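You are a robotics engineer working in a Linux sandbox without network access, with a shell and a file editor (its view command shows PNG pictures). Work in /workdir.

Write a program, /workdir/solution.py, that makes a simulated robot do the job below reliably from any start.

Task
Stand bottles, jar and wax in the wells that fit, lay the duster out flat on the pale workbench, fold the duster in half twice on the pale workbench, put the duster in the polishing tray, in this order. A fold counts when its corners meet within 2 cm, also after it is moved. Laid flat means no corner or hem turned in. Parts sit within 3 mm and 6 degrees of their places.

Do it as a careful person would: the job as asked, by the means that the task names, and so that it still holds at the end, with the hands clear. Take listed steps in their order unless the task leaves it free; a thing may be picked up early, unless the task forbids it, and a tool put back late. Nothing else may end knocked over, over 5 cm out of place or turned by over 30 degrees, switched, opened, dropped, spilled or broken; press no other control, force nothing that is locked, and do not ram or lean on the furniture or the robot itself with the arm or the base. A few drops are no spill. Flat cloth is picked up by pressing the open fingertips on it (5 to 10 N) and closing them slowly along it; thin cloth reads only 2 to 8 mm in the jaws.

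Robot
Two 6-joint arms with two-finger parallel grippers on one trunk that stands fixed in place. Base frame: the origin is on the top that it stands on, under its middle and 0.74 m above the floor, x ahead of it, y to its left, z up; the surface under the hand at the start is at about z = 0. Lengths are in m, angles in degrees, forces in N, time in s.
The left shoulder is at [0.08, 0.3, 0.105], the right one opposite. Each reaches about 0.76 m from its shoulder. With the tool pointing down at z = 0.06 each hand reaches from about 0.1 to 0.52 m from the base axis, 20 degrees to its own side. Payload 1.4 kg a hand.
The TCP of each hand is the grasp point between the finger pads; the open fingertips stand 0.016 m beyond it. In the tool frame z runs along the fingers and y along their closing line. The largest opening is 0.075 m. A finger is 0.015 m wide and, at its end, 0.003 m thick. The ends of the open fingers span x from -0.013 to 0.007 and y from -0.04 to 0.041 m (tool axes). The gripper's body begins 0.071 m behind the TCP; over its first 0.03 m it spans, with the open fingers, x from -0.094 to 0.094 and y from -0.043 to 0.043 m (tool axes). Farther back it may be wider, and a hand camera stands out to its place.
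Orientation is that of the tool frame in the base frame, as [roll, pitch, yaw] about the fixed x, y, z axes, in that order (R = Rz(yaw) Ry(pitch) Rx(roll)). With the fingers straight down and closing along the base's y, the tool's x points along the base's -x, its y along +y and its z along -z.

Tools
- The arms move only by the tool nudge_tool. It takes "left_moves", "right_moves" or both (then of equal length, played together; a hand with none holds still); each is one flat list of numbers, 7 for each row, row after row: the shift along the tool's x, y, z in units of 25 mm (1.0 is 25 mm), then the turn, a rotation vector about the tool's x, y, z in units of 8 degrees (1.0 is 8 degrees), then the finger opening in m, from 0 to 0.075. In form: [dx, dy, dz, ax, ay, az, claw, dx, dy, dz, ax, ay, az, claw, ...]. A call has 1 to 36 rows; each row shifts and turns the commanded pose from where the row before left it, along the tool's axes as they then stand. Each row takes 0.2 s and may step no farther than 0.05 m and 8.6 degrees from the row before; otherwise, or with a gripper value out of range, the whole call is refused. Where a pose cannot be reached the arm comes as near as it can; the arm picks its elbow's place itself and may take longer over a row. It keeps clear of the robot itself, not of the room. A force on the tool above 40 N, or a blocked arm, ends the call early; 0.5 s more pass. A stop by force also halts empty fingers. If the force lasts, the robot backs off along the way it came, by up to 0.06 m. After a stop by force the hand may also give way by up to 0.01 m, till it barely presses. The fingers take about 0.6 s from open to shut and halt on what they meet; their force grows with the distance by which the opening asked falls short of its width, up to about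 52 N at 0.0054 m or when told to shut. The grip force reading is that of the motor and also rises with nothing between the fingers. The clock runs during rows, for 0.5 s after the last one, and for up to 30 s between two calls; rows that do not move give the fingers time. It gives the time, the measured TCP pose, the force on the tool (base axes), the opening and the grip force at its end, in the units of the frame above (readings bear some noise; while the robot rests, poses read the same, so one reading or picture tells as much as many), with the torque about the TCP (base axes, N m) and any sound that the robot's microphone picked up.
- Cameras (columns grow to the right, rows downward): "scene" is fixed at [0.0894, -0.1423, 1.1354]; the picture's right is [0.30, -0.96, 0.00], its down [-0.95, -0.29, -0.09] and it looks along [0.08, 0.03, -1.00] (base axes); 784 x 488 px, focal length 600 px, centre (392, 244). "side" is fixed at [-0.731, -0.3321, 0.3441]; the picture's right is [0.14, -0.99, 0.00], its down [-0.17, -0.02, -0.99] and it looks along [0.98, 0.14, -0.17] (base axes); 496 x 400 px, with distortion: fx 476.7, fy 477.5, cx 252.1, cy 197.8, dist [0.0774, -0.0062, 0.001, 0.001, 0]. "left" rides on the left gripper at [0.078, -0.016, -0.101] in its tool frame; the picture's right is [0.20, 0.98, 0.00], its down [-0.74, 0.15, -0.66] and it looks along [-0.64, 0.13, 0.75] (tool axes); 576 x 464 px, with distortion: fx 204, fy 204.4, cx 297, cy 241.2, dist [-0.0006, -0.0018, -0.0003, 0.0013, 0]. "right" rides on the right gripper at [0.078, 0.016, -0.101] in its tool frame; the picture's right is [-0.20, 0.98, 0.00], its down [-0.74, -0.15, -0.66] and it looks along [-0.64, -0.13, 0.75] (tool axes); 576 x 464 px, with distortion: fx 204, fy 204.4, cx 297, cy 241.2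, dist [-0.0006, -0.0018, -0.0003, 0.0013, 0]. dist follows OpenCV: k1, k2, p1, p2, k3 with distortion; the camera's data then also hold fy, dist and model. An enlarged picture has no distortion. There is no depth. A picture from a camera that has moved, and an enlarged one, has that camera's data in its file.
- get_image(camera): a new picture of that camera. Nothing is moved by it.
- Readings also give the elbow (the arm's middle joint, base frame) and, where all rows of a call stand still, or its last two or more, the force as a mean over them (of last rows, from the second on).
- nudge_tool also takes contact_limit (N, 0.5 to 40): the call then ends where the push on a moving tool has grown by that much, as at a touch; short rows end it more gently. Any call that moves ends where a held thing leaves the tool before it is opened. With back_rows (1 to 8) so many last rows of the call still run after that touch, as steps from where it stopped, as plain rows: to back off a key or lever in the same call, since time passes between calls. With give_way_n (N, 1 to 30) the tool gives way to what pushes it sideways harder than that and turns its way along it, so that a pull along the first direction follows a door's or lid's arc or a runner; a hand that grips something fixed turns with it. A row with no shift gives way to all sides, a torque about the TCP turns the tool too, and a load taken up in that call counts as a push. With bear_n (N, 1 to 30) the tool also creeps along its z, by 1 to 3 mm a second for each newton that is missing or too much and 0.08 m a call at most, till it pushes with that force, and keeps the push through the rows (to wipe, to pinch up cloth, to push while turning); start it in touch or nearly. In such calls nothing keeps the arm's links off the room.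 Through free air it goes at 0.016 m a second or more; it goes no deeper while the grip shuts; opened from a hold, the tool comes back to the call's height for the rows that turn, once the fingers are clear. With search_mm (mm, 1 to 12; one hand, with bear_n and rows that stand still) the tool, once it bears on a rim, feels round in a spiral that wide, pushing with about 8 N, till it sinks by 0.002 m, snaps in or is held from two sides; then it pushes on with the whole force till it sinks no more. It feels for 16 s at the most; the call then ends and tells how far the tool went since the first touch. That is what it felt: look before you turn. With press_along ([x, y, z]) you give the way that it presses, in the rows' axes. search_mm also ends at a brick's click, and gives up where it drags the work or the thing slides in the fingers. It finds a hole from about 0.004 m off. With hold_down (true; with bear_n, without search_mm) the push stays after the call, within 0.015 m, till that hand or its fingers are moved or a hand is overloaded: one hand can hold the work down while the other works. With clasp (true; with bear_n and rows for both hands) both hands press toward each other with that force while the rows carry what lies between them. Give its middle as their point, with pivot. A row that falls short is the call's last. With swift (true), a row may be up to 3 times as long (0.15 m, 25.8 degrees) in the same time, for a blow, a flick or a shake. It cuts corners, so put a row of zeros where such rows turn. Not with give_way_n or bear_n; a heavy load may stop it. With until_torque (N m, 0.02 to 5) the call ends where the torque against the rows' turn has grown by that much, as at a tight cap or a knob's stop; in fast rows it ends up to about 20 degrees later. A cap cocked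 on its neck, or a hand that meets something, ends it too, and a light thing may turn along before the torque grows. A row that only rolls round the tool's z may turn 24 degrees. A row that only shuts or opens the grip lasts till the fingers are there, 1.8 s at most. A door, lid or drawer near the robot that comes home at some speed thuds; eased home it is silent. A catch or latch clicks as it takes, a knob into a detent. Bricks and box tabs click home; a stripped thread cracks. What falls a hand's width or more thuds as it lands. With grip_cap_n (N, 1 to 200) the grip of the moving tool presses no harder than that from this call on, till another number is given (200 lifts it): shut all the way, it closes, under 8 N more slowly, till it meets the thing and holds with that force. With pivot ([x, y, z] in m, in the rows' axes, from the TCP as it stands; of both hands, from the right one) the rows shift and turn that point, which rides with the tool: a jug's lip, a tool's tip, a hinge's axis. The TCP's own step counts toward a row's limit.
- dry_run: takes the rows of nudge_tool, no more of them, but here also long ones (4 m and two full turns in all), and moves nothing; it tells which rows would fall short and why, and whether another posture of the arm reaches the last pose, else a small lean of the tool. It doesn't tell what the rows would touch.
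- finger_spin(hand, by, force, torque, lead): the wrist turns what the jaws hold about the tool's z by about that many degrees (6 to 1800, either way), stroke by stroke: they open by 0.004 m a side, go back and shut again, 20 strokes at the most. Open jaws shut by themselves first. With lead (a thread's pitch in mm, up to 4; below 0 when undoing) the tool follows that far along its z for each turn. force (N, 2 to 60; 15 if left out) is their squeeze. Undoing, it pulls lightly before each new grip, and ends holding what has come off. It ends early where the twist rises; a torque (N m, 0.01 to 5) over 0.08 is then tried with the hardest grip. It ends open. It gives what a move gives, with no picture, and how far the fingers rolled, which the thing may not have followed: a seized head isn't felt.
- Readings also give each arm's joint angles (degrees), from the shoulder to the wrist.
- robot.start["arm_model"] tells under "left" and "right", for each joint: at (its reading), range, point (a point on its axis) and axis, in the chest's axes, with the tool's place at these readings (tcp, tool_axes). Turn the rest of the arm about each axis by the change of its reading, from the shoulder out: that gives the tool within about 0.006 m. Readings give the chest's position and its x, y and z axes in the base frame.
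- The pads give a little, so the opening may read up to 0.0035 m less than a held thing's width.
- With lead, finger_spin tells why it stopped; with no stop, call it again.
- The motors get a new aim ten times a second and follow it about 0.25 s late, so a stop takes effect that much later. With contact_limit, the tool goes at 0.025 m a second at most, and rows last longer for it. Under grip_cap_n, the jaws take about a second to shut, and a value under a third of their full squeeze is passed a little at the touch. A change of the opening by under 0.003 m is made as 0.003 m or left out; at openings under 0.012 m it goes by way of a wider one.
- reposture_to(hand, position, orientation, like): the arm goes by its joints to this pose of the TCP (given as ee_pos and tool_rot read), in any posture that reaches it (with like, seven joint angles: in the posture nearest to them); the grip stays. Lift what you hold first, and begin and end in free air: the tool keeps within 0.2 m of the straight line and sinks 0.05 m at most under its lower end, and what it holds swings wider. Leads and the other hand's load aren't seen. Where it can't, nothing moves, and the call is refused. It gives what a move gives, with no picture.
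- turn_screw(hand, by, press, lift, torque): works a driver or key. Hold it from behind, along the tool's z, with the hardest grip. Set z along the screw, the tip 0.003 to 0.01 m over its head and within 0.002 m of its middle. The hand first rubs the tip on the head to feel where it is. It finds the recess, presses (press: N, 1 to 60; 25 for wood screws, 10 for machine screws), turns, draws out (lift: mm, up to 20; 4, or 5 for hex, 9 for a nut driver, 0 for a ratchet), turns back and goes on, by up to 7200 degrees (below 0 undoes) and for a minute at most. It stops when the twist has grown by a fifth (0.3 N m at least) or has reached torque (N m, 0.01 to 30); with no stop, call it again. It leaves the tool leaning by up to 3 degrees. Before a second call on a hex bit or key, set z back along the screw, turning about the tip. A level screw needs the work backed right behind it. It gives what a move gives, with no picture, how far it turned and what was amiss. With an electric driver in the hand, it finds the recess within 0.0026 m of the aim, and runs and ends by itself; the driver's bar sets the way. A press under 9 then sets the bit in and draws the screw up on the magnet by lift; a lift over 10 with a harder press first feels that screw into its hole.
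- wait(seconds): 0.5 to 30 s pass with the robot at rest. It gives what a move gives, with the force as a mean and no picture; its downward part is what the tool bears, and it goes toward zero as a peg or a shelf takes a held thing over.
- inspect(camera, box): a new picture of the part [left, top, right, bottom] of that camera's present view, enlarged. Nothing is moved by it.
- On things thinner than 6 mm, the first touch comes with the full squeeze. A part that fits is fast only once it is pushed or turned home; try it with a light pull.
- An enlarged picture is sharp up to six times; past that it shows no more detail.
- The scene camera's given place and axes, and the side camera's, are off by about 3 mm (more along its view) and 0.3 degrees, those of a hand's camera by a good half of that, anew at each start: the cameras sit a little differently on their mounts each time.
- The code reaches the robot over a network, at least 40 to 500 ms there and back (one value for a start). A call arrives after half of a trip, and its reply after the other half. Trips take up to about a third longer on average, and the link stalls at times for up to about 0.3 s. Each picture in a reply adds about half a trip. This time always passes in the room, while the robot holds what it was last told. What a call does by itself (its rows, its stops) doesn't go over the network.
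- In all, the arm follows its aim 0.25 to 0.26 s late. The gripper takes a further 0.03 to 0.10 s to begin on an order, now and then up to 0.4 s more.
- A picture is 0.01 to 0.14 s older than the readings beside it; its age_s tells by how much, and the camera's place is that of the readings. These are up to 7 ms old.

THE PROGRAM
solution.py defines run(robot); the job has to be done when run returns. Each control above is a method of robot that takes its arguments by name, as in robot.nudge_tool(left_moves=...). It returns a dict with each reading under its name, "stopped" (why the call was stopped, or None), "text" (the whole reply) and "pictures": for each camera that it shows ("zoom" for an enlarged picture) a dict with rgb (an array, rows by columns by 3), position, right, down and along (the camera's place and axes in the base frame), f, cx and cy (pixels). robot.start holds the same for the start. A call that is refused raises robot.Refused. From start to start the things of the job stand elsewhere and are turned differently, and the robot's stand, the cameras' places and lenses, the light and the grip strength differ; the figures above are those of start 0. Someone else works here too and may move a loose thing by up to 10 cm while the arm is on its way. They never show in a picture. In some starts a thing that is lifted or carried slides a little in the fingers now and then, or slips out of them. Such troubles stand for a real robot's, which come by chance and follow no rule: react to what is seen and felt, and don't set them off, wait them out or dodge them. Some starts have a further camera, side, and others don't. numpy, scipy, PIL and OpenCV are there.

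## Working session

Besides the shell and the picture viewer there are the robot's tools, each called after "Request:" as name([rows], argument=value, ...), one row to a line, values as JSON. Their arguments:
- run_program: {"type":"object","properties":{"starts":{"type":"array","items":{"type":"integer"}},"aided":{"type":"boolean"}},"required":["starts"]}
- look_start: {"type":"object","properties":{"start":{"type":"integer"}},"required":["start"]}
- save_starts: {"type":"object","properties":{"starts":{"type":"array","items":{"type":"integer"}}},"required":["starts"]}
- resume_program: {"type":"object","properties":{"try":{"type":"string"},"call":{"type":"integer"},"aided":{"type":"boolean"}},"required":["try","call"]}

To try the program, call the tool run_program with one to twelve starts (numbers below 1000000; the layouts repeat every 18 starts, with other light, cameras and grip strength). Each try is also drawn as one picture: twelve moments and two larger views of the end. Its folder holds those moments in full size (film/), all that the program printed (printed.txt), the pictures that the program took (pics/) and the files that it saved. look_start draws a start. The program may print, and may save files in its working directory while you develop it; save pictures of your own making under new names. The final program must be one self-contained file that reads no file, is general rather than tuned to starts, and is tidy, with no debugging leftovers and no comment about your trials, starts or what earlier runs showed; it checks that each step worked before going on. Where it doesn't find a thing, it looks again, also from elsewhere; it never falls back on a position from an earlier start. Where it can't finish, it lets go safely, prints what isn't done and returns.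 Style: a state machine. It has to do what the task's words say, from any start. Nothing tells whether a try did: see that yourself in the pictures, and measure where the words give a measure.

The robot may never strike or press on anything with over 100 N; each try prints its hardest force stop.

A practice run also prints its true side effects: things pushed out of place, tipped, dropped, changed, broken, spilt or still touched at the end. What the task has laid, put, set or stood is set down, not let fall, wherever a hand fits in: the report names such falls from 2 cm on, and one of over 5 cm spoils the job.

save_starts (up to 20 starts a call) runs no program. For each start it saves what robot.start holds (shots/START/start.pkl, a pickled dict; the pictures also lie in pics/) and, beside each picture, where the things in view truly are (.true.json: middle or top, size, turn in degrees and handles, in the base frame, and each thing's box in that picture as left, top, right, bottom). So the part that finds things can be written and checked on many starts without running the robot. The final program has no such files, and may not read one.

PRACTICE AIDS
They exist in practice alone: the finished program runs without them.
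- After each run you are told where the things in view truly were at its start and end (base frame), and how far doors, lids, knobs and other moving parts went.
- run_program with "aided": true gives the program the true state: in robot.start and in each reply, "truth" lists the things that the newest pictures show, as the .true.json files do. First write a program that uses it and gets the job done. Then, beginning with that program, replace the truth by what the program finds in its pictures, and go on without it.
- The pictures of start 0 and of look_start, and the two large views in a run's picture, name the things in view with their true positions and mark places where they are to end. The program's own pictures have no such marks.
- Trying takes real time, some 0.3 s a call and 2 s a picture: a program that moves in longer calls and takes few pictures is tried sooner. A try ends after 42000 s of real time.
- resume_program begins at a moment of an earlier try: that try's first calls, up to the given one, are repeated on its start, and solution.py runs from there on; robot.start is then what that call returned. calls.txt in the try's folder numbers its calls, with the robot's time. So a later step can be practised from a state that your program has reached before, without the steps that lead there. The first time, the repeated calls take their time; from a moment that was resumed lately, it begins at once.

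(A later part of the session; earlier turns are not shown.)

```bash
cd /workdir && cat parts/60_cloth.py parts/90_job.py
```

```text
# ------------------------------------------------------------ seeing the duster

SIDE, CLEAR_LINE = 0.356, 0.035


class Tip:
    """A pointed place of the duster's outline, with the directions of its two flanks."""

    def __init__(self, index, place, rays):
        self.index, self.place, self.rays = index, place, rays
        self.inward = heading(rays[0] + rays[1])
        self.angle = abs(wrap(heading(rays[0]) - heading(rays[1])))


class Stretch:
    """A fairly straight part of the outline between two tips; a hem lies along the weave, a check away from a red line."""

    def __init__(self, ends, outward, bulge, along_weave, lined):
        self.ends, self.outward, self.bulge, self.along_weave = ends, outward, bulge, along_weave
        self.length = dist(ends[0].place, ends[1].place)
        self.middle = (ends[0].place + ends[1].place) / 2
        whole = lined * np.interp(self.length, (0.31, 0.335), (0.3, 2))
        self.merit = (min(self.length, 0.34) / 0.1 + 2 * along_weave + whole - bulge / 0.02
                      - sum(abs(tip.angle - 90) for tip in ends) / 60 - max(self.length - 0.37, 0) / 0.03)


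class Outline:
    """The duster as one picture shows it, laid out on the bench."""

    def __init__(self, cam, grid, searched, blocked, level=0.003):
        self.grid, places = grid, grid.places()
        self.rgb, seen = grid.picture(cam, level)
        self.seen = seen & (sample(blocked, project(cam, np.dstack([places, 0 * seen]))) == 0)
        cloth = (yellower_than_wood(self.rgb, self.seen) > 0.23) & seen & searched
        labels, _ = ndimage.label(ndimage.binary_opening(cloth, iterations=2))
        self.mask = ndimage.binary_fill_holes(labels == 1 + np.argmax(np.bincount(labels.ravel(), minlength=2)[1:]))
        self.share = self.mask.sum() * grid.cell ** 2 / SIDE ** 2
        if self.share < 0.015:
            raise Setback("the duster is not to be seen")
        contour = max(cv2.findContours(self.mask.astype(np.uint8), cv2.RETR_EXTERNAL, cv2.CHAIN_APPROX_NONE)[0], key=len)
        self.rim = grid.place(contour[:, 0, ::-1])
        self.cells = places[self.mask]
        self.middle = self.cells.mean(0)
        self.depth = ndimage.distance_transform_edt(self.mask) * grid.cell
        self.clear = ndimage.binary_erosion(self.seen, iterations=int(0.008 / grid.cell))
        self.in_view = grid.read(self.clear, self.rim)

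    def tips(self):
        """The outline's pointed places that lie in plain view."""
        disc = np.hypot(*(np.indices((41, 41)) - 20)) * self.grid.cell < 0.025
        angles = 360 * self.grid.read(cv2.filter2D(self.mask.astype(np.float32), -1, disc / disc.sum()), self.rim) - 8
        tips = []
        for k in np.flatnonzero((angles == ndimage.minimum_filter1d(angles, 31, mode="wrap")) & (angles < 145) & self.in_view):
            flanks = [self.rim[(k + way * np.arange(5, 28)) % len(self.rim)] for way in (1, -1)]
            middles = [flank.mean(0) for flank in flanks]
            rays = [np.linalg.svd(flank - middle)[2][0] for flank, middle in zip(flanks, middles)]
            rays = [ray * np.sign(ray @ (middle - self.rim[k])) for ray, middle in zip(rays, middles)]
            apex = middles[0] + rays[0] * np.linalg.lstsq(np.transpose(rays), middles[1] - middles[0], rcond=None)[0][0]
            if all(dist(self.rim[k], tip.place) > 0.015 for tip in tips):
                tips.append(Tip(k, apex if dist(apex, self.rim[k]) < 0.007 else self.rim[k], rays))
        return tips

    def weave(self):
        """For each cell, the strength of the red check line through it times e to the 4i(its heading)."""
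        red = tints(self.rgb, 1.2)[1]
        xx, xy, yy = (cv2.Sobel(red, cv2.CV_32F, 2 - k, k, ksize=5) for k in (2, 1, 0))
        bend = (xx - yy + 2j * xy)[self.mask]
        strength = np.minimum(abs(bend), np.maximum(-(xx + yy)[self.mask], 0)) * (self.depth[self.mask] > 0.006)
        return np.maximum(strength - 2 * np.median(abs(bend)), 0) * np.exp(2j * np.angle(bend))

    def stretches(self):
        weave, found = self.weave(), []
        for a, b in itertools.permutations(self.tips(), 2):
            along, length = unit(b.place - a.place), dist(a.place, b.place)
            across = np.array([-along[1], along[0]])
            bulge = abs((np.roll(self.rim, -a.index, 0)[:(b.index - a.index) % len(self.rim) + 1] - a.place) @ across).max()
            if length > 0.11 and bulge < 0.06:
                run, depth = ((self.cells - a.place) @ np.column_stack([along, across])).T
                lines = weave[(run > 0) & (run < length) & (abs(depth) < 0.06)]
                match = (lines.sum() * np.exp(-4j * np.radians(heading(along)))).real / (abs(lines).sum() + 1e-9)
                outward = across * np.sign((a.place - self.middle) @ across)
                check = [place - SIDE / 4 * outward for place in (a.place + 0.03 * along, b.place - 0.03 * along)]
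                found.append(Stretch((a, b), outward, bulge, match, length > 0.2 and self.check_line(*check, 0.015)[1] > CLEAR_LINE))
        return found

    def check_line(self, a, b, reach):
        """Points on the straight red line that runs within reach of the way from a to b, and how clearly it shows."""
        offsets, shares = np.outer(np.arange(-reach, reach, 0.001), toward(heading(b - a) + 90)), np.linspace(0, 1, 30)[:, None]
        tried = ((a + offsets)[:, None, None] * (1 - shares) + (b + offsets)[:, None] * shares).reshape(-1, 30, 2)
        redness = np.sort(sample(tints(self.rgb, 0.8)[1], self.grid.index(tried)[..., ::-1] + 0.5))[:, :22].mean(1)
        return tried[redness.argmax()], redness.max() - np.median(redness)

    def crease(self, a, b):
        """How dark the furrow is that runs near the way from a to b."""
        light = sum(tints(self.rgb, 1.0)[:2])
        band = np.linspace(a, b, 20)[:, None] + np.linspace(-0.025, 0.025, 35)[:, None] * toward(heading(b - a) + 90)
        return np.median(self.grid.read(ndimage.grey_closing(light, 13) - light, band).max(1))

    def edge_from(self, place, inward):
        """Where the cloth begins on a line through a place near its edge."""
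        line = place + np.arange(-0.02, 0.03, 0.001)[:, None] * inward
        return line[self.grid.read(self.mask, line).argmax()]

    def spot(self, tip, yaw, width):
        """The place nearest to a tip where both open fingers come down on cloth, or None."""
        near = self.cells[np.linalg.norm(self.cells - tip.place, axis=1) < 0.06]
        soles = np.array([side * width / 2 * toward(yaw + 90) + end * 0.005 * toward(yaw) for side in (-1, 1) for end in (-1, 1)])
        near = near[self.grid.read(self.depth, near[:, None] + soles).min(1) > 0.008]
        return near[np.linalg.norm(near - tip.place, axis=1).argmin()] if len(near) else None


def crossing(*lines):
    """Where two lines cross, each fitted to some points of a rim."""
    sides = []
    for points in lines:
        dx, dy, x, y = cv2.fitLine((1000 * points).astype(np.float32), cv2.DIST_L1, 0, 0.01, 0.01).ravel()
        sides.append(vec(-dy, dx, (dy * x - dx * y) / 1000))
    x, y, scale = np.cross(*sides)
    return vec(x, y) / (scale or 1e-9)


class Sheet:
    """The four-sided figure that fits an outline best, and how far the outline strays from it."""

    def __init__(self, outline):
        self.rim = rim = outline.rim[outline.in_view] if outline.in_view.any() else outline.rim
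        box = cv2.minAreaRect(rim.astype(np.float32))
        self.size, corners = np.array(box[1]), cv2.boxPoints(box).astype(float)
        for _ in range(2):
            sides = [self.beside(a, b, 0.08 * dist(a, b), 0.92 * dist(a, b)) for a, b in zip(corners, np.roll(corners, -1, 0))]
            corners = np.array([crossing(sides[k - 1], sides[k]) for k in range(4)])
        self.corners, following = corners, np.roll(corners, -1, 0)
        self.lengths = np.linalg.norm(following - corners, axis=1)
        self.midpoints, self.middle = (corners + following) / 2, corners.mean(0)
        border = corners + (following - corners) * np.linspace(0, 1, 100)[:, None, None]
        gaps = np.linalg.norm(border[:, :, None] - rim, axis=3)
        missing = gaps.min(2) * outline.grid.read(outline.clear, border)
        self.stray, self.side_gap = max(gaps.min((0, 1)).max(), missing.max()), missing[17:83].max()
        self.shown = outline.in_view.mean()

    def beside(self, a, b, first, last):
        """The rim's points beside a part of the line from a to b."""
        run, off = (self.rim - a) @ unit(b - a), (self.rim - a) @ toward(heading(b - a) + 90)
        near = self.rim[(run > first) & (run < last) & (abs(off) < 0.04)]
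        return near if len(near) > 10 else np.array([a, b])

    def points(self):
        """For each corner, the point in which its two flanks would meet, and by how much the cloth falls short of that."""
        points = [crossing(*(self.beside(self.corners[k], self.corners[k - j], 0.032, 0.085) for j in (1, 3))) for k in range(4)]
        return [(point, np.linalg.norm(self.rim - point, axis=1).min()) for point in points]

    def ends(self, way):
        """The midpoints of the two opposite sides that lie hindmost and foremost in a direction."""
        k = np.argmin(self.midpoints @ way)
        return self.midpoints[k], self.midpoints[k - 2]

    def fits(self, long, short, under, over, stray):
        """Whether it is a rectangle of these sides, within so much under and over, and the outline keeps to it."""
        excess = np.sort(self.lengths) - [short, short, long, long]
        return bool(excess.min() > -under and excess.max() < over and self.stray < stray)


def outline_in(room, cam, low, high, cell=0.0015, level=0.003):
    """The outline of the duster within a rectangle of the bench, or None."""
    grid = Grid(low, high, cell)
    cells = np.dstack([grid.places(), np.full(grid.shape, level)]).reshape(-1, 3)
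    behind = [hidden_by(cells, cam["position"], t.foot, t.radius + 0.007, t.height + 0.004) for t in room.tray.containers]
    searched = ((cells[:, 0] < room.front + 0.04) & ~np.any(behind, 0)).reshape(grid.shape)
    blocked = room.arm_mask(cam) if cam["position"][2] > OVERHEAD else finger_mask(cam["rgb"])
    try:
        return Outline(cam, grid, searched, blocked, level)
    except Setback:
        return None


def search_duster(room):
    """The duster's rough outline, sought over all the bench: from above, past the arms, then with the hand cameras."""
    rig, bench = room.rig, ((-0.1, -0.9), (0.75, 0.9), 0.004, 0.015)

    def views():
        yield rig.picture("scene")
        room.clear_view(np.vstack([patch((0.1, y - 0.15), (0.45, y + 0.15)) for y in (-0.55, 0.55)]))
        yield rig.picture("scene")
        for y, arm in itertools.product((0.55, 0.1), rig.arms):
            yield look_at(room, arm, patch((0.1, arm.side * y - 0.15), (0.45, arm.side * y + 0.15)))

    for cam in views():
        outline = outline_in(room, cam, *bench)
        if outline:
            return outline
    raise Setback("the duster is not to be seen")


def see_duster(room, low, high, level=0.003, enough=1.0):
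    """The duster's outline, or enough of it, from an enlarged picture of where it should lie, or else of where it is found."""
    rig, low, high, points = room.rig, vec(low), vec(high), patch(low, high)
    for _ in range(3):
        room.clear_view(points)
        cam = rig.close_up("scene", rig.scene, patch(low - 0.03, high + 0.03))
        room.survey(cam)
        outline = outline_in(room, cam, low - 0.03, high + 0.03, level=level)
        if outline and outline.in_view.mean() >= enough:
            return outline
        rim = (outline or search_duster(room)).rim
        low, high = rim.min(0) - 0.04, rim.max(0) + 0.04
        points = np.column_stack([rim + 0.15 * (rim - rim.mean(0)), np.zeros(len(rim))])[::len(rim) // 60 + 1]
        if outline and not in_picture(rig.scene, project(rig.scene, points)).all():
            break
    arm = rig.arms[0 if rim[:, 1].mean() > 0 else 1]
    other = outline_in(room, look_at(room, arm, patch(low, high)), low - 0.03, high + 0.03, level=level)
    if other and (other.in_view.mean() >= enough or not outline):
        return other
    if not outline:
        raise Setback("the duster is not to be seen")
    return outline
# ------------------------------------------------------------ the state machine

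class Job:
    """The states of the job; each does one step, checks what it finds, and names the state that follows."""

    def __init__(self, robot):
        self.rig, self.tray = Rig(robot), Tray(make_containers())
        self.room = Room(self.rig, self.tray)
        self.hands = Hands(self.room)
        self.spreader = self.folder = self.home = None
        self.attempts = 0

    def look(self, aside=0.0, enough=1.0):
        ys = sorted((y + aside) * self.room.open_side for y in (-0.17, 0.37))
        return see_duster(self.room, (0.1, ys[0]), (min(self.room.front, 0.56), ys[1]), enough=enough)

    def survey(self):
        rig, room, tray = self.rig, self.room, self.tray
        scene = rig.picture("scene")
        room.survey(scene)
        guesses = tray.search(scene, range(0, 360, 3))
        closer = rig.close_up("scene", scene, patch(guesses[0][1] - 0.22, guesses[0][1] + 0.22))
        if tray.find(closer, guesses) < 0.3:
            room.clear_view(patch((0.1, -0.25), (0.55, 0.25)))
            raise Setback("the tray is not to be seen")
        tray.find_containers(scene)
        find_containers(room)
        self.home = vec(tray.middle, tray.yaw)
        return "calibrate"

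    def calibrate(self):
        for arm in self.rig.arms:
            if not arm.calibrated:
                find_tray(self.room)
                if not calibrate(self.room, arm):
                    return "survey"
        return "stand_containers"

    def stand_containers(self):
        find_containers(self.room)
        if all(map(self.tray.seated, self.tray.containers)):
            return "park_tray"
        errand = next_errand(self.room)
        if errand:
            errand.run()
        else:
            slide_tray(self.room, vec(0.28, 0, self.tray.yaw + 20 * (dist(self.tray.middle, (0.28, 0)) < 0.02)))
        return "stand_containers"

    def park_tray(self):
        room, tray = self.room, self.tray
        if not room.open_side:
            room.open_side = 1 if search_duster(room).middle[1] > 0 else -1
            self.spreader, self.folder = Spreader(self.hands), Folder(self.hands)
        find_tray(room)
        slide_tray(room, vec(0.28, -0.295 * room.open_side, tray.yaw + wrap(90 - tray.yaw, 180)))
        return "fetch_duster"

    def fetch_duster(self):
        rim = search_duster(self.room).rim
        if abs(rim[:, 1].mean() - self.spreader.centre_y) > 0.17:
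            self.spreader.toss(see_duster(self.room, rim.min(0) - 0.02, rim.max(0) + 0.02, level=0.015))
        return "spread_duster"

    def spread_duster(self):
        outline = self.look()
        if abs(outline.rim[:, 1].mean() - self.spreader.centre_y) > 0.22:
            return "fetch_duster"
        if is_flat(outline, self.spreader.ripples):
            return "fold_once"
        self.spreader.step(outline)
        return "spread_duster"

    def fold_once(self):
        outline = self.look()
        if not is_flat(outline, self.spreader.ripples + 0.002):
            return "spread_duster"
        self.folder.fold_sheet(outline)
        self.spreader.folded = True
        return "check_strip"

    def check_strip(self):
        outline = self.look()
        if not is_strip(outline):
            return "spread_duster"
        self.attempts = 0
        self.folder.align_strip(outline)
        return "fold_again"

    def fold_again(self):
        outline = self.look(0.06, 0.8)
        self.attempts += 1
        if self.attempts > 6 or not is_strip(outline, 0.012):
            return "spread_duster"
        if self.folder.align_strip(outline):
            return "fold_again"
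        self.folder.fold_strip(outline)
        return "press_fold"

    def press_fold(self):
        outline = self.look()
        if not is_packet(outline):
            return "spread_duster"
        self.folder.press_fold(outline)
        self.attempts = 0
        return "stow_duster"

    def stow_duster(self):
        outline = self.look()
        self.attempts += 1
        if self.tray.gap(outline.middle[None]).min() == 0:
            return "check_tray"
        if self.attempts > 6 or not is_packet(outline) or not corners_meet(outline, self.room.open_side):
            return "spread_duster"
        if self.folder.align_packet(outline):
            return "stow_duster"
        self.folder.draw_into_tray(outline)
        return "check_tray"

    def packet_in_tray(self):
        """The duster's outline if it lies as a packet on the tray's floor, or None."""
        tray = self.tray
        find_containers(self.room)
        outline = see_duster(self.room, tray.outline().min(0)[:2], tray.outline().max(0)[:2], level=FLOOR + 0.004)
        tray.cloth = tray.to_local(np.column_stack([outline.rim, 0 * outline.rim[:, 0]]))[:, :2]
        return outline if is_packet(outline) and (abs(tray.cloth) < TRAY_INNER + 0.002).all() else None

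    def check_tray(self):
        outline = self.packet_in_tray()
        return "return_tray" if outline and corners_meet(outline, self.room.open_side, True) else "park_tray"

    def return_tray(self):
        room, tray = self.room, self.tray
        if not self.packet_in_tray():
            return "park_tray"
        if dist(tray.middle, self.home[:2]) > 0.02 or abs(wrap(tray.yaw - self.home[2])) > 6:
            slide_tray(room, self.home, 0.015)
            return "return_tray"
        return "done" if all(map(tray.seated, tray.containers)) else "stand_containers"

    def let_go(self):
        """Bring what the hands hold down to the bench, open them, and raise them."""
        rig, held = self.rig, self.hands.holders()
        if held and max(arm.tip()[2] for arm in held) > 0.05:
            middle = np.mean([arm.tip()[:2] for arm in held], 0)
            way = np.clip(middle, (0.2, -0.1), (0.33, 0.1)) - middle
            with contextlib.suppress(Setback):
                self.hands.carry(held, [[vec(arm.tip()[:2] + way, 0.04, *arm.attitude) for arm in held]])
            with contextlib.suppress(Setback):
                rig.rise(held, 0.04 - min(arm.tip()[2] for arm in held), contact_limit=15)
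        low = [arm for arm in rig.arms if arm in held or arm.tip()[2] < 0.04]
        if low:
            with contextlib.suppress(Setback):
                self.hands.let_go(low)


# For each state: how often it may be entered, and what is not done if the job ends there.
STATES = {"survey": (6, "nothing is done"),
          "calibrate": (8, "nothing is done"),
          "stand_containers": (20, "the containers are not all in their wells"),
          "park_tray": (10, "the duster is not laid flat, folded or put away"),
          "fetch_duster": (24, "the duster is not laid flat, folded or put away"),
          "spread_duster": (90, "the duster is not laid flat, folded or put away"),
          "fold_once": (16, "the duster is not folded or put away"),
          "check_strip": (24, "the duster is not folded twice or put away"),
          "fold_again": (48, "the duster is not folded twice or put away"),
          "press_fold": (16, "the duster is not in the tray"),
          "stow_duster": (40, "the duster is not in the tray"),
          "check_tray": (10, "the duster does not lie folded in the tray"),
          "return_tray": (14, "the tray is not back in its place")}


def run(robot):
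    job, state, entered = Job(robot), "survey", dict.fromkeys(STATES, 0)
    while state != "done":
        entered[state] += 1
        if entered[state] > STATES[state][0]:
            print("Not finished:", STATES[state][1])
            return
        try:
            state = getattr(job, state)()
        except (Setback, robot.Refused) as trouble:
            print(f"{state}: {trouble}")
            job.let_go()
```

```bash
cd /workdir && cat parts/70_hands.py; cat dev/w.py; cat dev/fl.py
```

```text
# ---------------------------------------------------------- handling the duster

HOVER, ELBOW_EASY, HEM_DEPTH, LAYER, NO_CLOTH = 0.05, 38, 0.032, 0.001, 0.00015


class Pinch:
    """A way to pinch cloth: where the open fingertips come down, and the hand's drift in closing.

    With a step, the finger toward which the hand drifts stands that much higher than the other. With a twist, the
    hand turns about the vertical as it drifts.
    """

    def __init__(self, arm, spot, yaw, lean, width, drift=(0, 0), step=0.0, twist=0.0):
        self.arm, self.spot, self.yaw, self.lean, self.width = arm, spot, yaw, lean, width
        self.R, self.drift, self.step, self.twist = attitude(yaw, lean), vec(drift, 0), step, twist
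        self.end = spot + self.drift[:2]

    def pose(self, height=0.0, closed=0.0):
        """The tool's pose with the fingertips at a height and closed by a share of the way."""
        roll = np.degrees(self.step / max(self.width * (1 - closed), 0.02))
        R = rot_z(closed * self.twist) @ rot(roll * np.cross(unit(self.drift), UP)) @ self.R
        return vec(self.spot, height) + closed * self.drift - R @ FINGERTIP, R

    def postures(self):
        """Joint angles and openings: hovering, set down, and shut."""
        return [(self.arm.joints_for(*self.pose(z, closed)), self.width * (1 - closed)) for z, closed in ((HOVER, 0), (0, 0), (0, 1))]

    def balls(self):
        return [self.arm.spheres(q, width) for q, width in self.postures]


def closing(width, end=0.0, pace=0.004, dwell=1):
    """Openings, row by row, for pressing, then closing slowly; the last bit is one step, as the gripper needs."""
    return [width] * 10 + list(np.arange(width, max(end, 0.013) - 0.0005, -pace).repeat(dwell)) + [end] * (1 if end else 4)


def downward(pinches):
    """The way down in the axes of the hands that make these pinches."""
    return unit(sum(pinch.R.T @ -UP for pinch in pinches)).tolist()


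class Hands:
    """Pinching, carrying and laying cloth with one arm or both."""

    def __init__(self, room):
        self.room, self.rig = room, room.rig

    def holders(self):
        return [arm for arm in self.rig.arms if arm.holding]

    def pinches(self, arm, spot, yaw, width, drift=(0, 0), twist=0.0):
        """The pinches on a spot that an arm can make, by their lean about the closing line, upright first."""
        leans = sorted(range(-45, 46, 5), key=abs)
        return filter(self.can_make, (Pinch(arm, spot, yaw, lean, width, drift, twist=twist) for lean in leans))

    def can_make(self, pinch):
        room, soles = self.room, pinch.spot + np.outer([-0.5, 0, 0.5], pinch.width * toward(pinch.yaw + 90))
        return (not room.tray.in_the_way(soles) and all(slack(q) > 3 for q, _ in pinch.postures)
                and all(room.clearance(pinch.arm, q, w, touching=True, others=False) > 0.004 for q, w in pinch.postures))

    @staticmethod
    def hem_pinch(arm, outline, place, inward, yaw, layers):
        """The upright pinch that has one finger on the bench and one on the cloth, and stands the edge up between them."""
        width = HEM_DEPTH + 0.009
        spot = outline.edge_from(place, inward) + (HEM_DEPTH - width / 2) * inward
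        for lean in sorted(range(-12, 13, 3), key=abs):
            pinch = Pinch(arm, spot, yaw, lean, width, inward * width / 2, layers * LAYER)
            if slack(arm.joints_for(*pinch.pose(0.022))) > 3:
                return pinch
        raise Setback(f"the {arm.name} hand cannot stand upright on the duster")

    @staticmethod
    def apart(both):
        return all(ball_gap(a, b) > 0.028 for a, b in itertools.product(*(pinch.balls for pinch in both)))

    def together(self, left, right):
        """Of the pinches open to the two hands, the most upright two that keep the arms apart, or None."""
        return next(filter(self.apart, sorted(itertools.product(left, right), key=lambda both: sum(p.lean ** 2 for p in both))), None)

    def come_down(self, pinches):
        """Bring the open fingertips to just above the cloth."""
        rig, arms = self.rig, [pinch.arm for pinch in pinches]
        for pinch in pinches:
            self.room.make_way(pinch.arm, [q for q, _ in pinch.postures])
        for pinch in pinches:
            self.room.travel(pinch.arm, pinch.postures[0][0], pinch.width)
        rig.settle(arms, [pinch.pose(HOVER) for pinch in pinches], 0.004)
        if rig.follow(arms, [[pinch.pose(0.025) for pinch in pinches]], step=0.015):
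            raise Setback("the fingers met something on their way down")
        rig.settle(arms, [pinch.pose(0.025) for pinch in pinches])
        rig.follow(arms, [[pinch.pose(0.007) for pinch in pinches]], step=0.008, contact_limit=15)

    def take(self, pinches):
        """Press the open fingertips on the cloth and close them slowly."""
        self.come_down(pinches)
        self.gather(pinches)

    def gather(self, pinches):
        width, by_hem = pinches[0].width, pinches[0].step
        self.stroke(pinches, closing(width, pace=0.0031, dwell=2) if by_hem else closing(width), 8 if by_hem else 7)
        self.clamp(pinches, 0.014 if by_hem else 0.008)

    def clamp(self, pinches, lift):
        """Squeeze with the full force, lift a little, and check that there is cloth between the fingers."""
        rig, arms = self.rig, [pinch.arm for pinch in pinches]
        rig.hold(arms, rows=2, grip_cap_n=40)
        rig.rise(arms, lift, grip_cap_n=200)
        for arm, pinch in zip(arms, pinches):
            arm.attitude, arm.holding = (pinch.yaw, pinch.lean), arm.reading("width") > NO_CLOTH
        if not all(arm.holding for arm in arms):
            self.undo(pinches)
            rig.rise(arms, 0.04)
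            raise Setback("a pinch took no cloth")

    def press(self, pinches, shares, widths, force):
        """Bear on the bench while the hands go through shares of their drift, with these openings."""
        arms = [pinch.arm for pinch in pinches]
        heights = [(p + R @ FINGERTIP)[2] for p, R in (arm.aimed() for arm in arms)]
        paths = [[pinch.arm.joints_for(*pinch.pose(z, share)) for share in shares] for pinch, z in zip(pinches, heights)]
        return self.rig.play(arms, paths, widths, bear_n=force, press_along=downward(pinches))

    def stroke(self, pinches, widths, force):
        """Bear on the bench while the opening runs through the widths and the hands drift along."""
        widths = np.array(widths)
        for _ in range(4):
            if not self.press(pinches, 1 - widths / pinches[0].width, widths, force):
                break
            widths = widths[abs(widths - np.mean([pinch.arm.reading("width") for pinch in pinches])).argmin():]

    def undo(self, pinches):
        """Undo pinches on the bench: the opening fingers spread the gathered cloth again."""
        width = pinches[0].width
        self.rig.follow([pinch.arm for pinch in pinches], [[pinch.pose(0.006, 1) for pinch in pinches]], step=0.008)
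        self.stroke(pinches, [0.0] * 8 + list(np.arange(0.013, width, 0.004)) + [width] * 2, 5)
        for pinch in pinches:
            pinch.arm.holding = False

    def push(self, pinches, force):
        """Slide lying cloth under the open fingertips, as far as the pinches drift."""
        self.come_down(pinches)
        steps = np.linspace(0, 1, 3 + int(max(np.linalg.norm(pinches[0].drift) / 0.008, abs(pinches[0].twist) / 2)))
        self.press(pinches, vec([0] * 9, steps, 1, 1), None, force)
        self.rig.rise([pinch.arm for pinch in pinches], 0.04)

    def let_go(self, arms, width=0.03):
        self.rig.hold(arms, width, 2)
        for arm in arms:
            arm.holding = False
        self.rig.rise(arms, 0.04)

    def pose(self, arm, tip, roll, lean, liked=0):
        """The pose with the fingertips at a place whose outward pitch is nearest to the liked one."""
        for pitch in sorted(range(-30, 100, 2), key=lambda pitch: abs(pitch - liked)):
            R = rot_z(arm.bearing(tip)) @ rot_y(-pitch) @ attitude(roll, lean)
            q = arm.joints_for(tip - R @ FINGERTIP, R)
            if slack(q) > 4 and q[2] > ELBOW_EASY and self.room.clearance(arm, q, 0.0, touching=True, others=False) > 0.004:
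                return tip - R @ FINGERTIP, R
        raise Setback(f"the {arm.name} hand cannot get to {np.round(tip, 2)}")

    def course(self, arms, stations):
        """The arms' poses, a short way apart, through stations that give (x, y, z, yaw, lean) for each fingertip."""
        stops = np.array([[vec(at[:3], wrap(at[3] - arm.bearing(at)), at[4]) for arm, at in zip(arms, station)]
                          for station in stations])
        poses = []
        for last, move in zip(stops, np.diff(stops, axis=0)):
            count = int(1 + max(np.linalg.norm(move[:, :3], axis=1).max() / 0.05, abs(move[:, 3]).max() / 15))
            for k in range(1, count + 1):
                poses.append(self.poses(arms, last + move * k / count))
        return poses

    def poses(self, arms, stop):
        """Poses for (x, y, z, roll, lean) of each hand; two hands pitch as far as it takes to keep them apart."""
        for pitch in range(0, 61, 6):
            poses = [self.pose(arm, at[:3], np.clip(at[3], -105, 105), at[4], pitch) for arm, at in zip(arms, stop)]
            if len(arms) == 1 or self.gap([arm.joints_for(*pose) for arm, pose in zip(arms, poses)]) > 0.025:
                return poses
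        raise Setback("the arms would meet")

    def gap(self, joints, width=0.0):
        return ball_gap(*(arm.spheres(q, width) for arm, q in zip(self.rig.arms, joints)))

    def carry(self, arms, stations, step=0.03):
        paths = lines(arms, self.course(arms, [[vec(arm.tip(), arm.attitude) for arm in arms], *stations]), step, 6)
        if len(arms) == 1:
            self.room.make_way(arms[0], paths[0][::3])
        self.run(arms, paths)
        for arm, at in zip(arms, stations[-1]):
            arm.attitude = at[3:]

    def run(self, arms, paths, **options):
        stopped = self.rig.play(arms, paths, **options)
        for arm in arms:
            arm.holding = arm.holding and arm.reading("width") > NO_CLOTH
        if stopped or not all(arm.holding for arm in arms):
            raise Setback(stopped or "the duster slipped out of the fingers")

    def shake(self, arms, times):
        """Jerk the hanging cloth up and down so that its tangles drop out."""
        poses = [arm.aimed() for arm in arms]
        drops = (0.06, 0.0) * times + (0.0,) * 4
        self.run(arms, [[arm.joints_for(p - drop * UP, R) for drop in drops] for arm, (p, R) in zip(arms, poses)], swift=True)


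"""dev wrapper round the real program: logs, overlays, checkpoints"""
from h import *
import core
from core import *
import traceback
class G: redo=0; rec=None; job=None; t0=time.time(); stop=None; minutes=1e9
def log(*a):
    with open('log.txt','a') as f: print(G.rec.n if G.rec else '',*a,file=f)
def mm(a): return str(np.rint(1000*np.asarray(a,float)).astype(int).tolist()).replace(' ','')
def corners():
    d=G.rec.truth.get('duster',{}); return np.array(d.get('own_corners',np.zeros((4,3))))
def gaps():
    C=corners(); return [int(1000*dist(C[i],C[j])) for i,j in itertools.combinations(range(4),2)]
class QuietRec(Rec):
    def __getattr__(s,name):
        if name.startswith('__'): raise AttributeError(name)
        def call(**k):
            rep=getattr(s.r,name)(**k); s.n+=1; s.note(rep); s.last=rep
            if s.save and name in('get_image','inspect'):
                c=list(rep['pictures'].values())[0]; f=f"v{s.n:04d}_{k['camera']}{'z' if name=='inspect' else ''}"
                cv2.imwrite(f+'.png',c['rgb'][...,::-1])
                json.dump({**{a:(b.tolist() if hasattr(b,'tolist') else b) for a,b in c.items() if a!='rgb'},'truth':rep.get('truth'),'r':s.readings},open(f+'.json','w'))
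            if name in('nudge_tool','wait'):
                odd=[l for l in rep['text'].split('\n') if l.strip() and not l.startswith(('clock','left_','right_','chest','left joints','right joints','stops so far'))]
                odd=[l for l in odd if 'hardest press' not in l]
                if odd: log('   !',' | '.join(odd)[:260])
                s.readings={a:b for a,b in rep.items() if a.startswith(('left','right'))}
            return rep
        return call
def safe(hook,*a,**k):
    try:
        if hook: hook(*a,**k)
    except Exception as e: log('  HOOK',repr(e))
def wrap_fn(owner,name,after=None,before=None):
    f=getattr(owner,name)
    def g(*a,**k):
        safe(before,*a,**k)
        r=f(*a,**k)
        safe(after,r,*a,**k)
        return r
    g.__name__=name; setattr(owner,name,g)
def overlay(o,*a,**k):
    d=G.rec.truth.get('duster',{}); g=o.grid; im=o.rgb[::-1,::-1,::-1].copy()
    def uv(q): i=g.index(q); return (int(g.shape[1]-1-i[1]),int(g.shape[0]-1-i[0]))
    for k,q in enumerate(d.get('own_corners',[])): cv2.circle(im,uv(q),3,(255,0,0),1); cv2.putText(im,str(k),uv(q),0,0.5,(255,0,0),1)
    for t in o.tips(): cv2.line(im,uv(t.place),uv(t.place+0.02*toward(t.inward)),(0,0,255),1)
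    try: s=Sheet(o); fit=f'{mm(s.lengths)} stray {1000*s.stray:.0f} {mm([g for _,g in s.points()])} whole {int(s.shown==1)}'
    except Exception as e: fit=repr(e)
    G.last=(f'o{G.rec.n:04d}.png',im,uv); cv2.imwrite(G.last[0],im)
    log('see',mm(corners()),d.get('lies_open'),'top',d.get('top_z'),'share %.2f'%o.share,fit,gaps())
def note_take(H,P,*a,**k):
    C=corners(); log('take',*['HEM']*bool(P[0].step),[(p.arm.name[0],mm(p.spot),int(p.yaw),p.lean,'c%d:%d'%(np.linalg.norm(C[:,:2]-p.spot,axis=1).argmin(),1000*np.linalg.norm(C[:,:2]-p.spot,axis=1).min())) for p in P])
    if hasattr(G,'last'):
        f,im,uv=G.last
        for p in P:
            a,b=(uv(p.spot+k*p.width/2*toward(p.yaw+90)) for k in(1,-1)); cv2.line(im,a,b,(0,150,0) if p.arm.side>0 else (150,0,150),2)
        cv2.imwrite(f,im)
def install():
    wrap_fn(core,'see_duster',overlay)
    wrap_fn(Hands,'take',lambda r,H,P,*a,**k:log('  widths',[p.arm.reading('width') for p in P]),note_take)
    wrap_fn(Spreader,'lay_outward',before=lambda s,p:log('  outward span %.3f turn %d'%(p.span,p.turn)))
    wrap_fn(Spreader,'lay_inward',before=lambda s,p,*g:log('  inward',*g,'span %.3f turn %d'%(p.span,p.turn)))
    wrap_fn(Errand,'run',before=lambda e:log('errand',e.thing.name,e.arm.name,e.lean,np.round(e.yaws),len(e.stops)))
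    wrap_fn(Errand,'insert',lambda r,e:log('  insert',r,mm(e.arm.pose()[0]-e.pose(e.room.tray.well(e.thing),0)[0]),e.arm.reading('width')))
    wrap_fn(Container,'fit_top',lambda r,t,cam,l,top:log('  top',mm(r[0]-top[:2]),'%.2f'%r[1]) if cam['position'][2]<0.5 else 0)
    wrap_fn(core,'find_containers',lambda r,room:log('wells',[mm((t.foot-room.tray.well(t))[:2]) for t in room.tray.containers],mm(room.tray.middle),'%.0f'%room.tray.yaw))
    wrap_fn(core,'slide_tray',lambda r,room,g,*a:log('slid',mm(room.tray.middle),'%.0f'%room.tray.yaw,'front %.3f'%room.front))
    def peek(tag):
        def f(r,F,*a,**k):
            rig=F.rig; at=np.mean([a.tip() for a in rig.arms if a.tip()[2]<0.25 and (a.holding or a is F.far)] or [F.far.tip()],0)
            pts=np.array([vec(at[:2]+[a*.13,b*.13],z) for a in(-1,1) for b in(-1,1) for z in(0,at[2]+0.03)])
            if 'side' in G.rec.start['pictures']: rig.close_up('side',G.rec.start['pictures']['side'],pts)
            else: rig.close_up('scene',rig.scene,pts)
            log(' ',tag,[a.reading('width') for a in rig.arms],[mm(a.tip()) for a in rig.arms],mm(corners()),gaps())
        return f
    wrap_fn(Folder,'grip_hem',peek('hem'))
    def mark(F,tag):
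        if tag in('before','in','traced','shut'):
            F.far.hold(); G.rec.inspect(camera=F.far.name,box=[180,110,420,290]); C=corners(); k=np.argsort(np.linalg.norm(C-F.far.tip(),axis=1))[:2]
            log('   ',tag,[float(a.reading('width')) for a in F.rig.arms],mm(F.far.tip()),mm(C),'tool',mm((C[k]-F.far.tip())@F.far.pose()[1]),'d',mm(dist(*C[k])),max(gaps()))
            if tag in('before','shut') and 'side' in G.rec.start['pictures']: F.rig.close_up('side',G.rec.start['pictures']['side'],np.array([vec(F.far.tip()[:2]+[a*.06,F.side*b],z) for a in(-1,1) for b in(-.03,.15) for z in(0,.06)]))
        else: peek(tag)(0,F)
    Folder.mark=lambda F,tag:safe(mark,F,tag)
    wrap_fn(End,'tunnel',lambda r,e,cam:log('  tunnel',mm(r[0]),'corner',mm(r[1]),'h',mm(r[2]),'outer',mm(e.outer),mm(corners())))
    wrap_fn(Folder,'lying_end',lambda r,F,e,*a:log('  lying',r[0] is not e,mm(r[0]),'%.1f'%r[1],'expected',mm(e),mm(corners())))
    wrap_fn(Folder,'closed_corner',lambda r,F,e:log('  closed',mm(r[0]),'expected',mm(e.inner),mm(corners())))
    wrap_fn(core,'corners_meet',lambda r,*a:log('  meet',r,max(gaps())))
    wrap_fn(Folder,'release',peek('released'),lambda F,*a:peek('laid')(0,F))
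    wrap_fn(Hands,'push',before=lambda H,P,f:log('push',[(mm(p.spot),mm(p.drift[:2]),p.yaw,p.lean) for p in P]))
    wrap_fn(Spreader,'wipe',before=lambda s,p:log('wipe',p.arm.name[0],mm(p.spot),mm(p.end),int(p.yaw),p.lean))
    wrap_fn(Hands,'undo',before=lambda H,P:log('  undo',[float(p.arm.reading('width')) for p in P]))
    wrap_fn(Hands,'clamp',before=lambda H,P,l:log('  stroked',[float(p.arm.reading('width')) for p in P],[mm(p.arm.tip()) for p in P]))
    wrap_fn(Spreader,'toss',before=lambda *a:log('toss'))
    for name in STATES:
        def make(name,f=getattr(Job,name)):
            def g(job):
                G.job=job; rec=job.rig.robot; job.rig.robot=None
                pickle.dump((job,name,rec.n,rec.truth),open(f'ck{rec.n:04d}.pkl','wb')); job.rig.robot=rec
                log('==',name,'t=%.0f wall %.0f cpu %.0f'%(rec.clock,time.time()-G.t0,time.process_time()))
                if name==G.stop or time.time()-G.t0>60*G.minutes and name in('spread_duster','park_tray','fetch_duster','stand_containers'): return 'done'
                if name=='return_tray' and time.time()-G.t0<60*G.redo:
                    log('redo'); return 'fetch_duster'
                try: return f(job)
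                except Exception as e:
                    log('  XX',repr(e),'<',' < '.join(fr.name for fr in traceback.extract_tb(e.__traceback__)[::-1] if fr.name!='g')); raise
            g.__name__=name; return g
        setattr(Job,name,make(name))
def fresh(robot,stop=None,minutes=1e9,redo=0,**limits):
    G.minutes=minutes; G.redo=redo
    for k,v in limits.items(): STATES[k]=(v,STATES[k][1])
    G.rec=QuietRec(robot); G.stop=stop; install(); core.run(G.rec); log('end')
def load_job(robot,run,n):
    job,name,n,tr=pickle.load(open(f'/workdir/runs/{run}/ck{n:04d}.pkl','rb')); G.rec=job.rig.robot=QuietRec(robot,n); G.rec.truth=tr; G.job=job
    return job,name
def go(job,state,stop=None,**limits):
    """the program's own loop from a state on"""
    G.stop=stop; entered=dict.fromkeys(STATES,0)
    while state!='done':
        entered[state]+=1
        if entered[state]>limits.get(state,STATES[state][0]): log('limit',state); break
        try: state=getattr(job,state)()
        except (Setback,G.rec.r.Refused) as t: job.let_go()
    log('end')
"""flat finish: per look, each true corner's place (N/F, L/R), its shortfall from its neighbours and z; what was taken"""
import sys,re
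import numpy as np
run=sys.argv[1]
for s in sys.argv[2].split(','):
    print('\n##',s,end=''); on=False; last=None
    for l in open(f'/workdir/runs/{run}_start{s}/log.txt'):
        m=re.match(r'(\d+) see (\S+) (\S+) top (\S+) share (\S+) (\S+) stray (\d+) (\S+)',l)
        if m:
            C=np.array(eval(m[2]),float); sh=float(m[5]); on=sh>0.9 or last=='O'; last=None
            if on:
                c=C.mean(0); d=[np.linalg.norm(C[k,:2]-C[k-1,:2]) for k in range(4)]
                print('\n',m[1],m[5],'s'+m[7],*['c%d%s%s(%d,%d;z%d)'%(k,'NF'[int(C[k,0]>c[0])],'RL'[int(C[k,1]>c[1])],356-d[k],356-d[(k+1)%4],C[k,2]) for k in range(4) if sh>0.9 or C[k,0]<c[0]],end=' ')
        m=re.match(r'\d+ take (HEM )?(.*)',l)
        if m and on: print('H'*bool(m[1]),[p[4] for p in eval(m[2])],end=' ')
        m=re.match(r'\d+ +(inward|outward) (True|False)? ?span (\S+) turn (\S+)',l)
        if m:
            last={'True':'G','False':'i',None:'O'}[m[2]]
            if on: print(last+m[3][2:4],m[4],end=' ')
        m=re.match(r'\d+ wipe \w \S+ (\S+)',l)
        if m: print('W',m[1],end=' '); last='O' if sh<0.9 else None
        if '== check_strip' in l: print('FOLD',end=' ')
```

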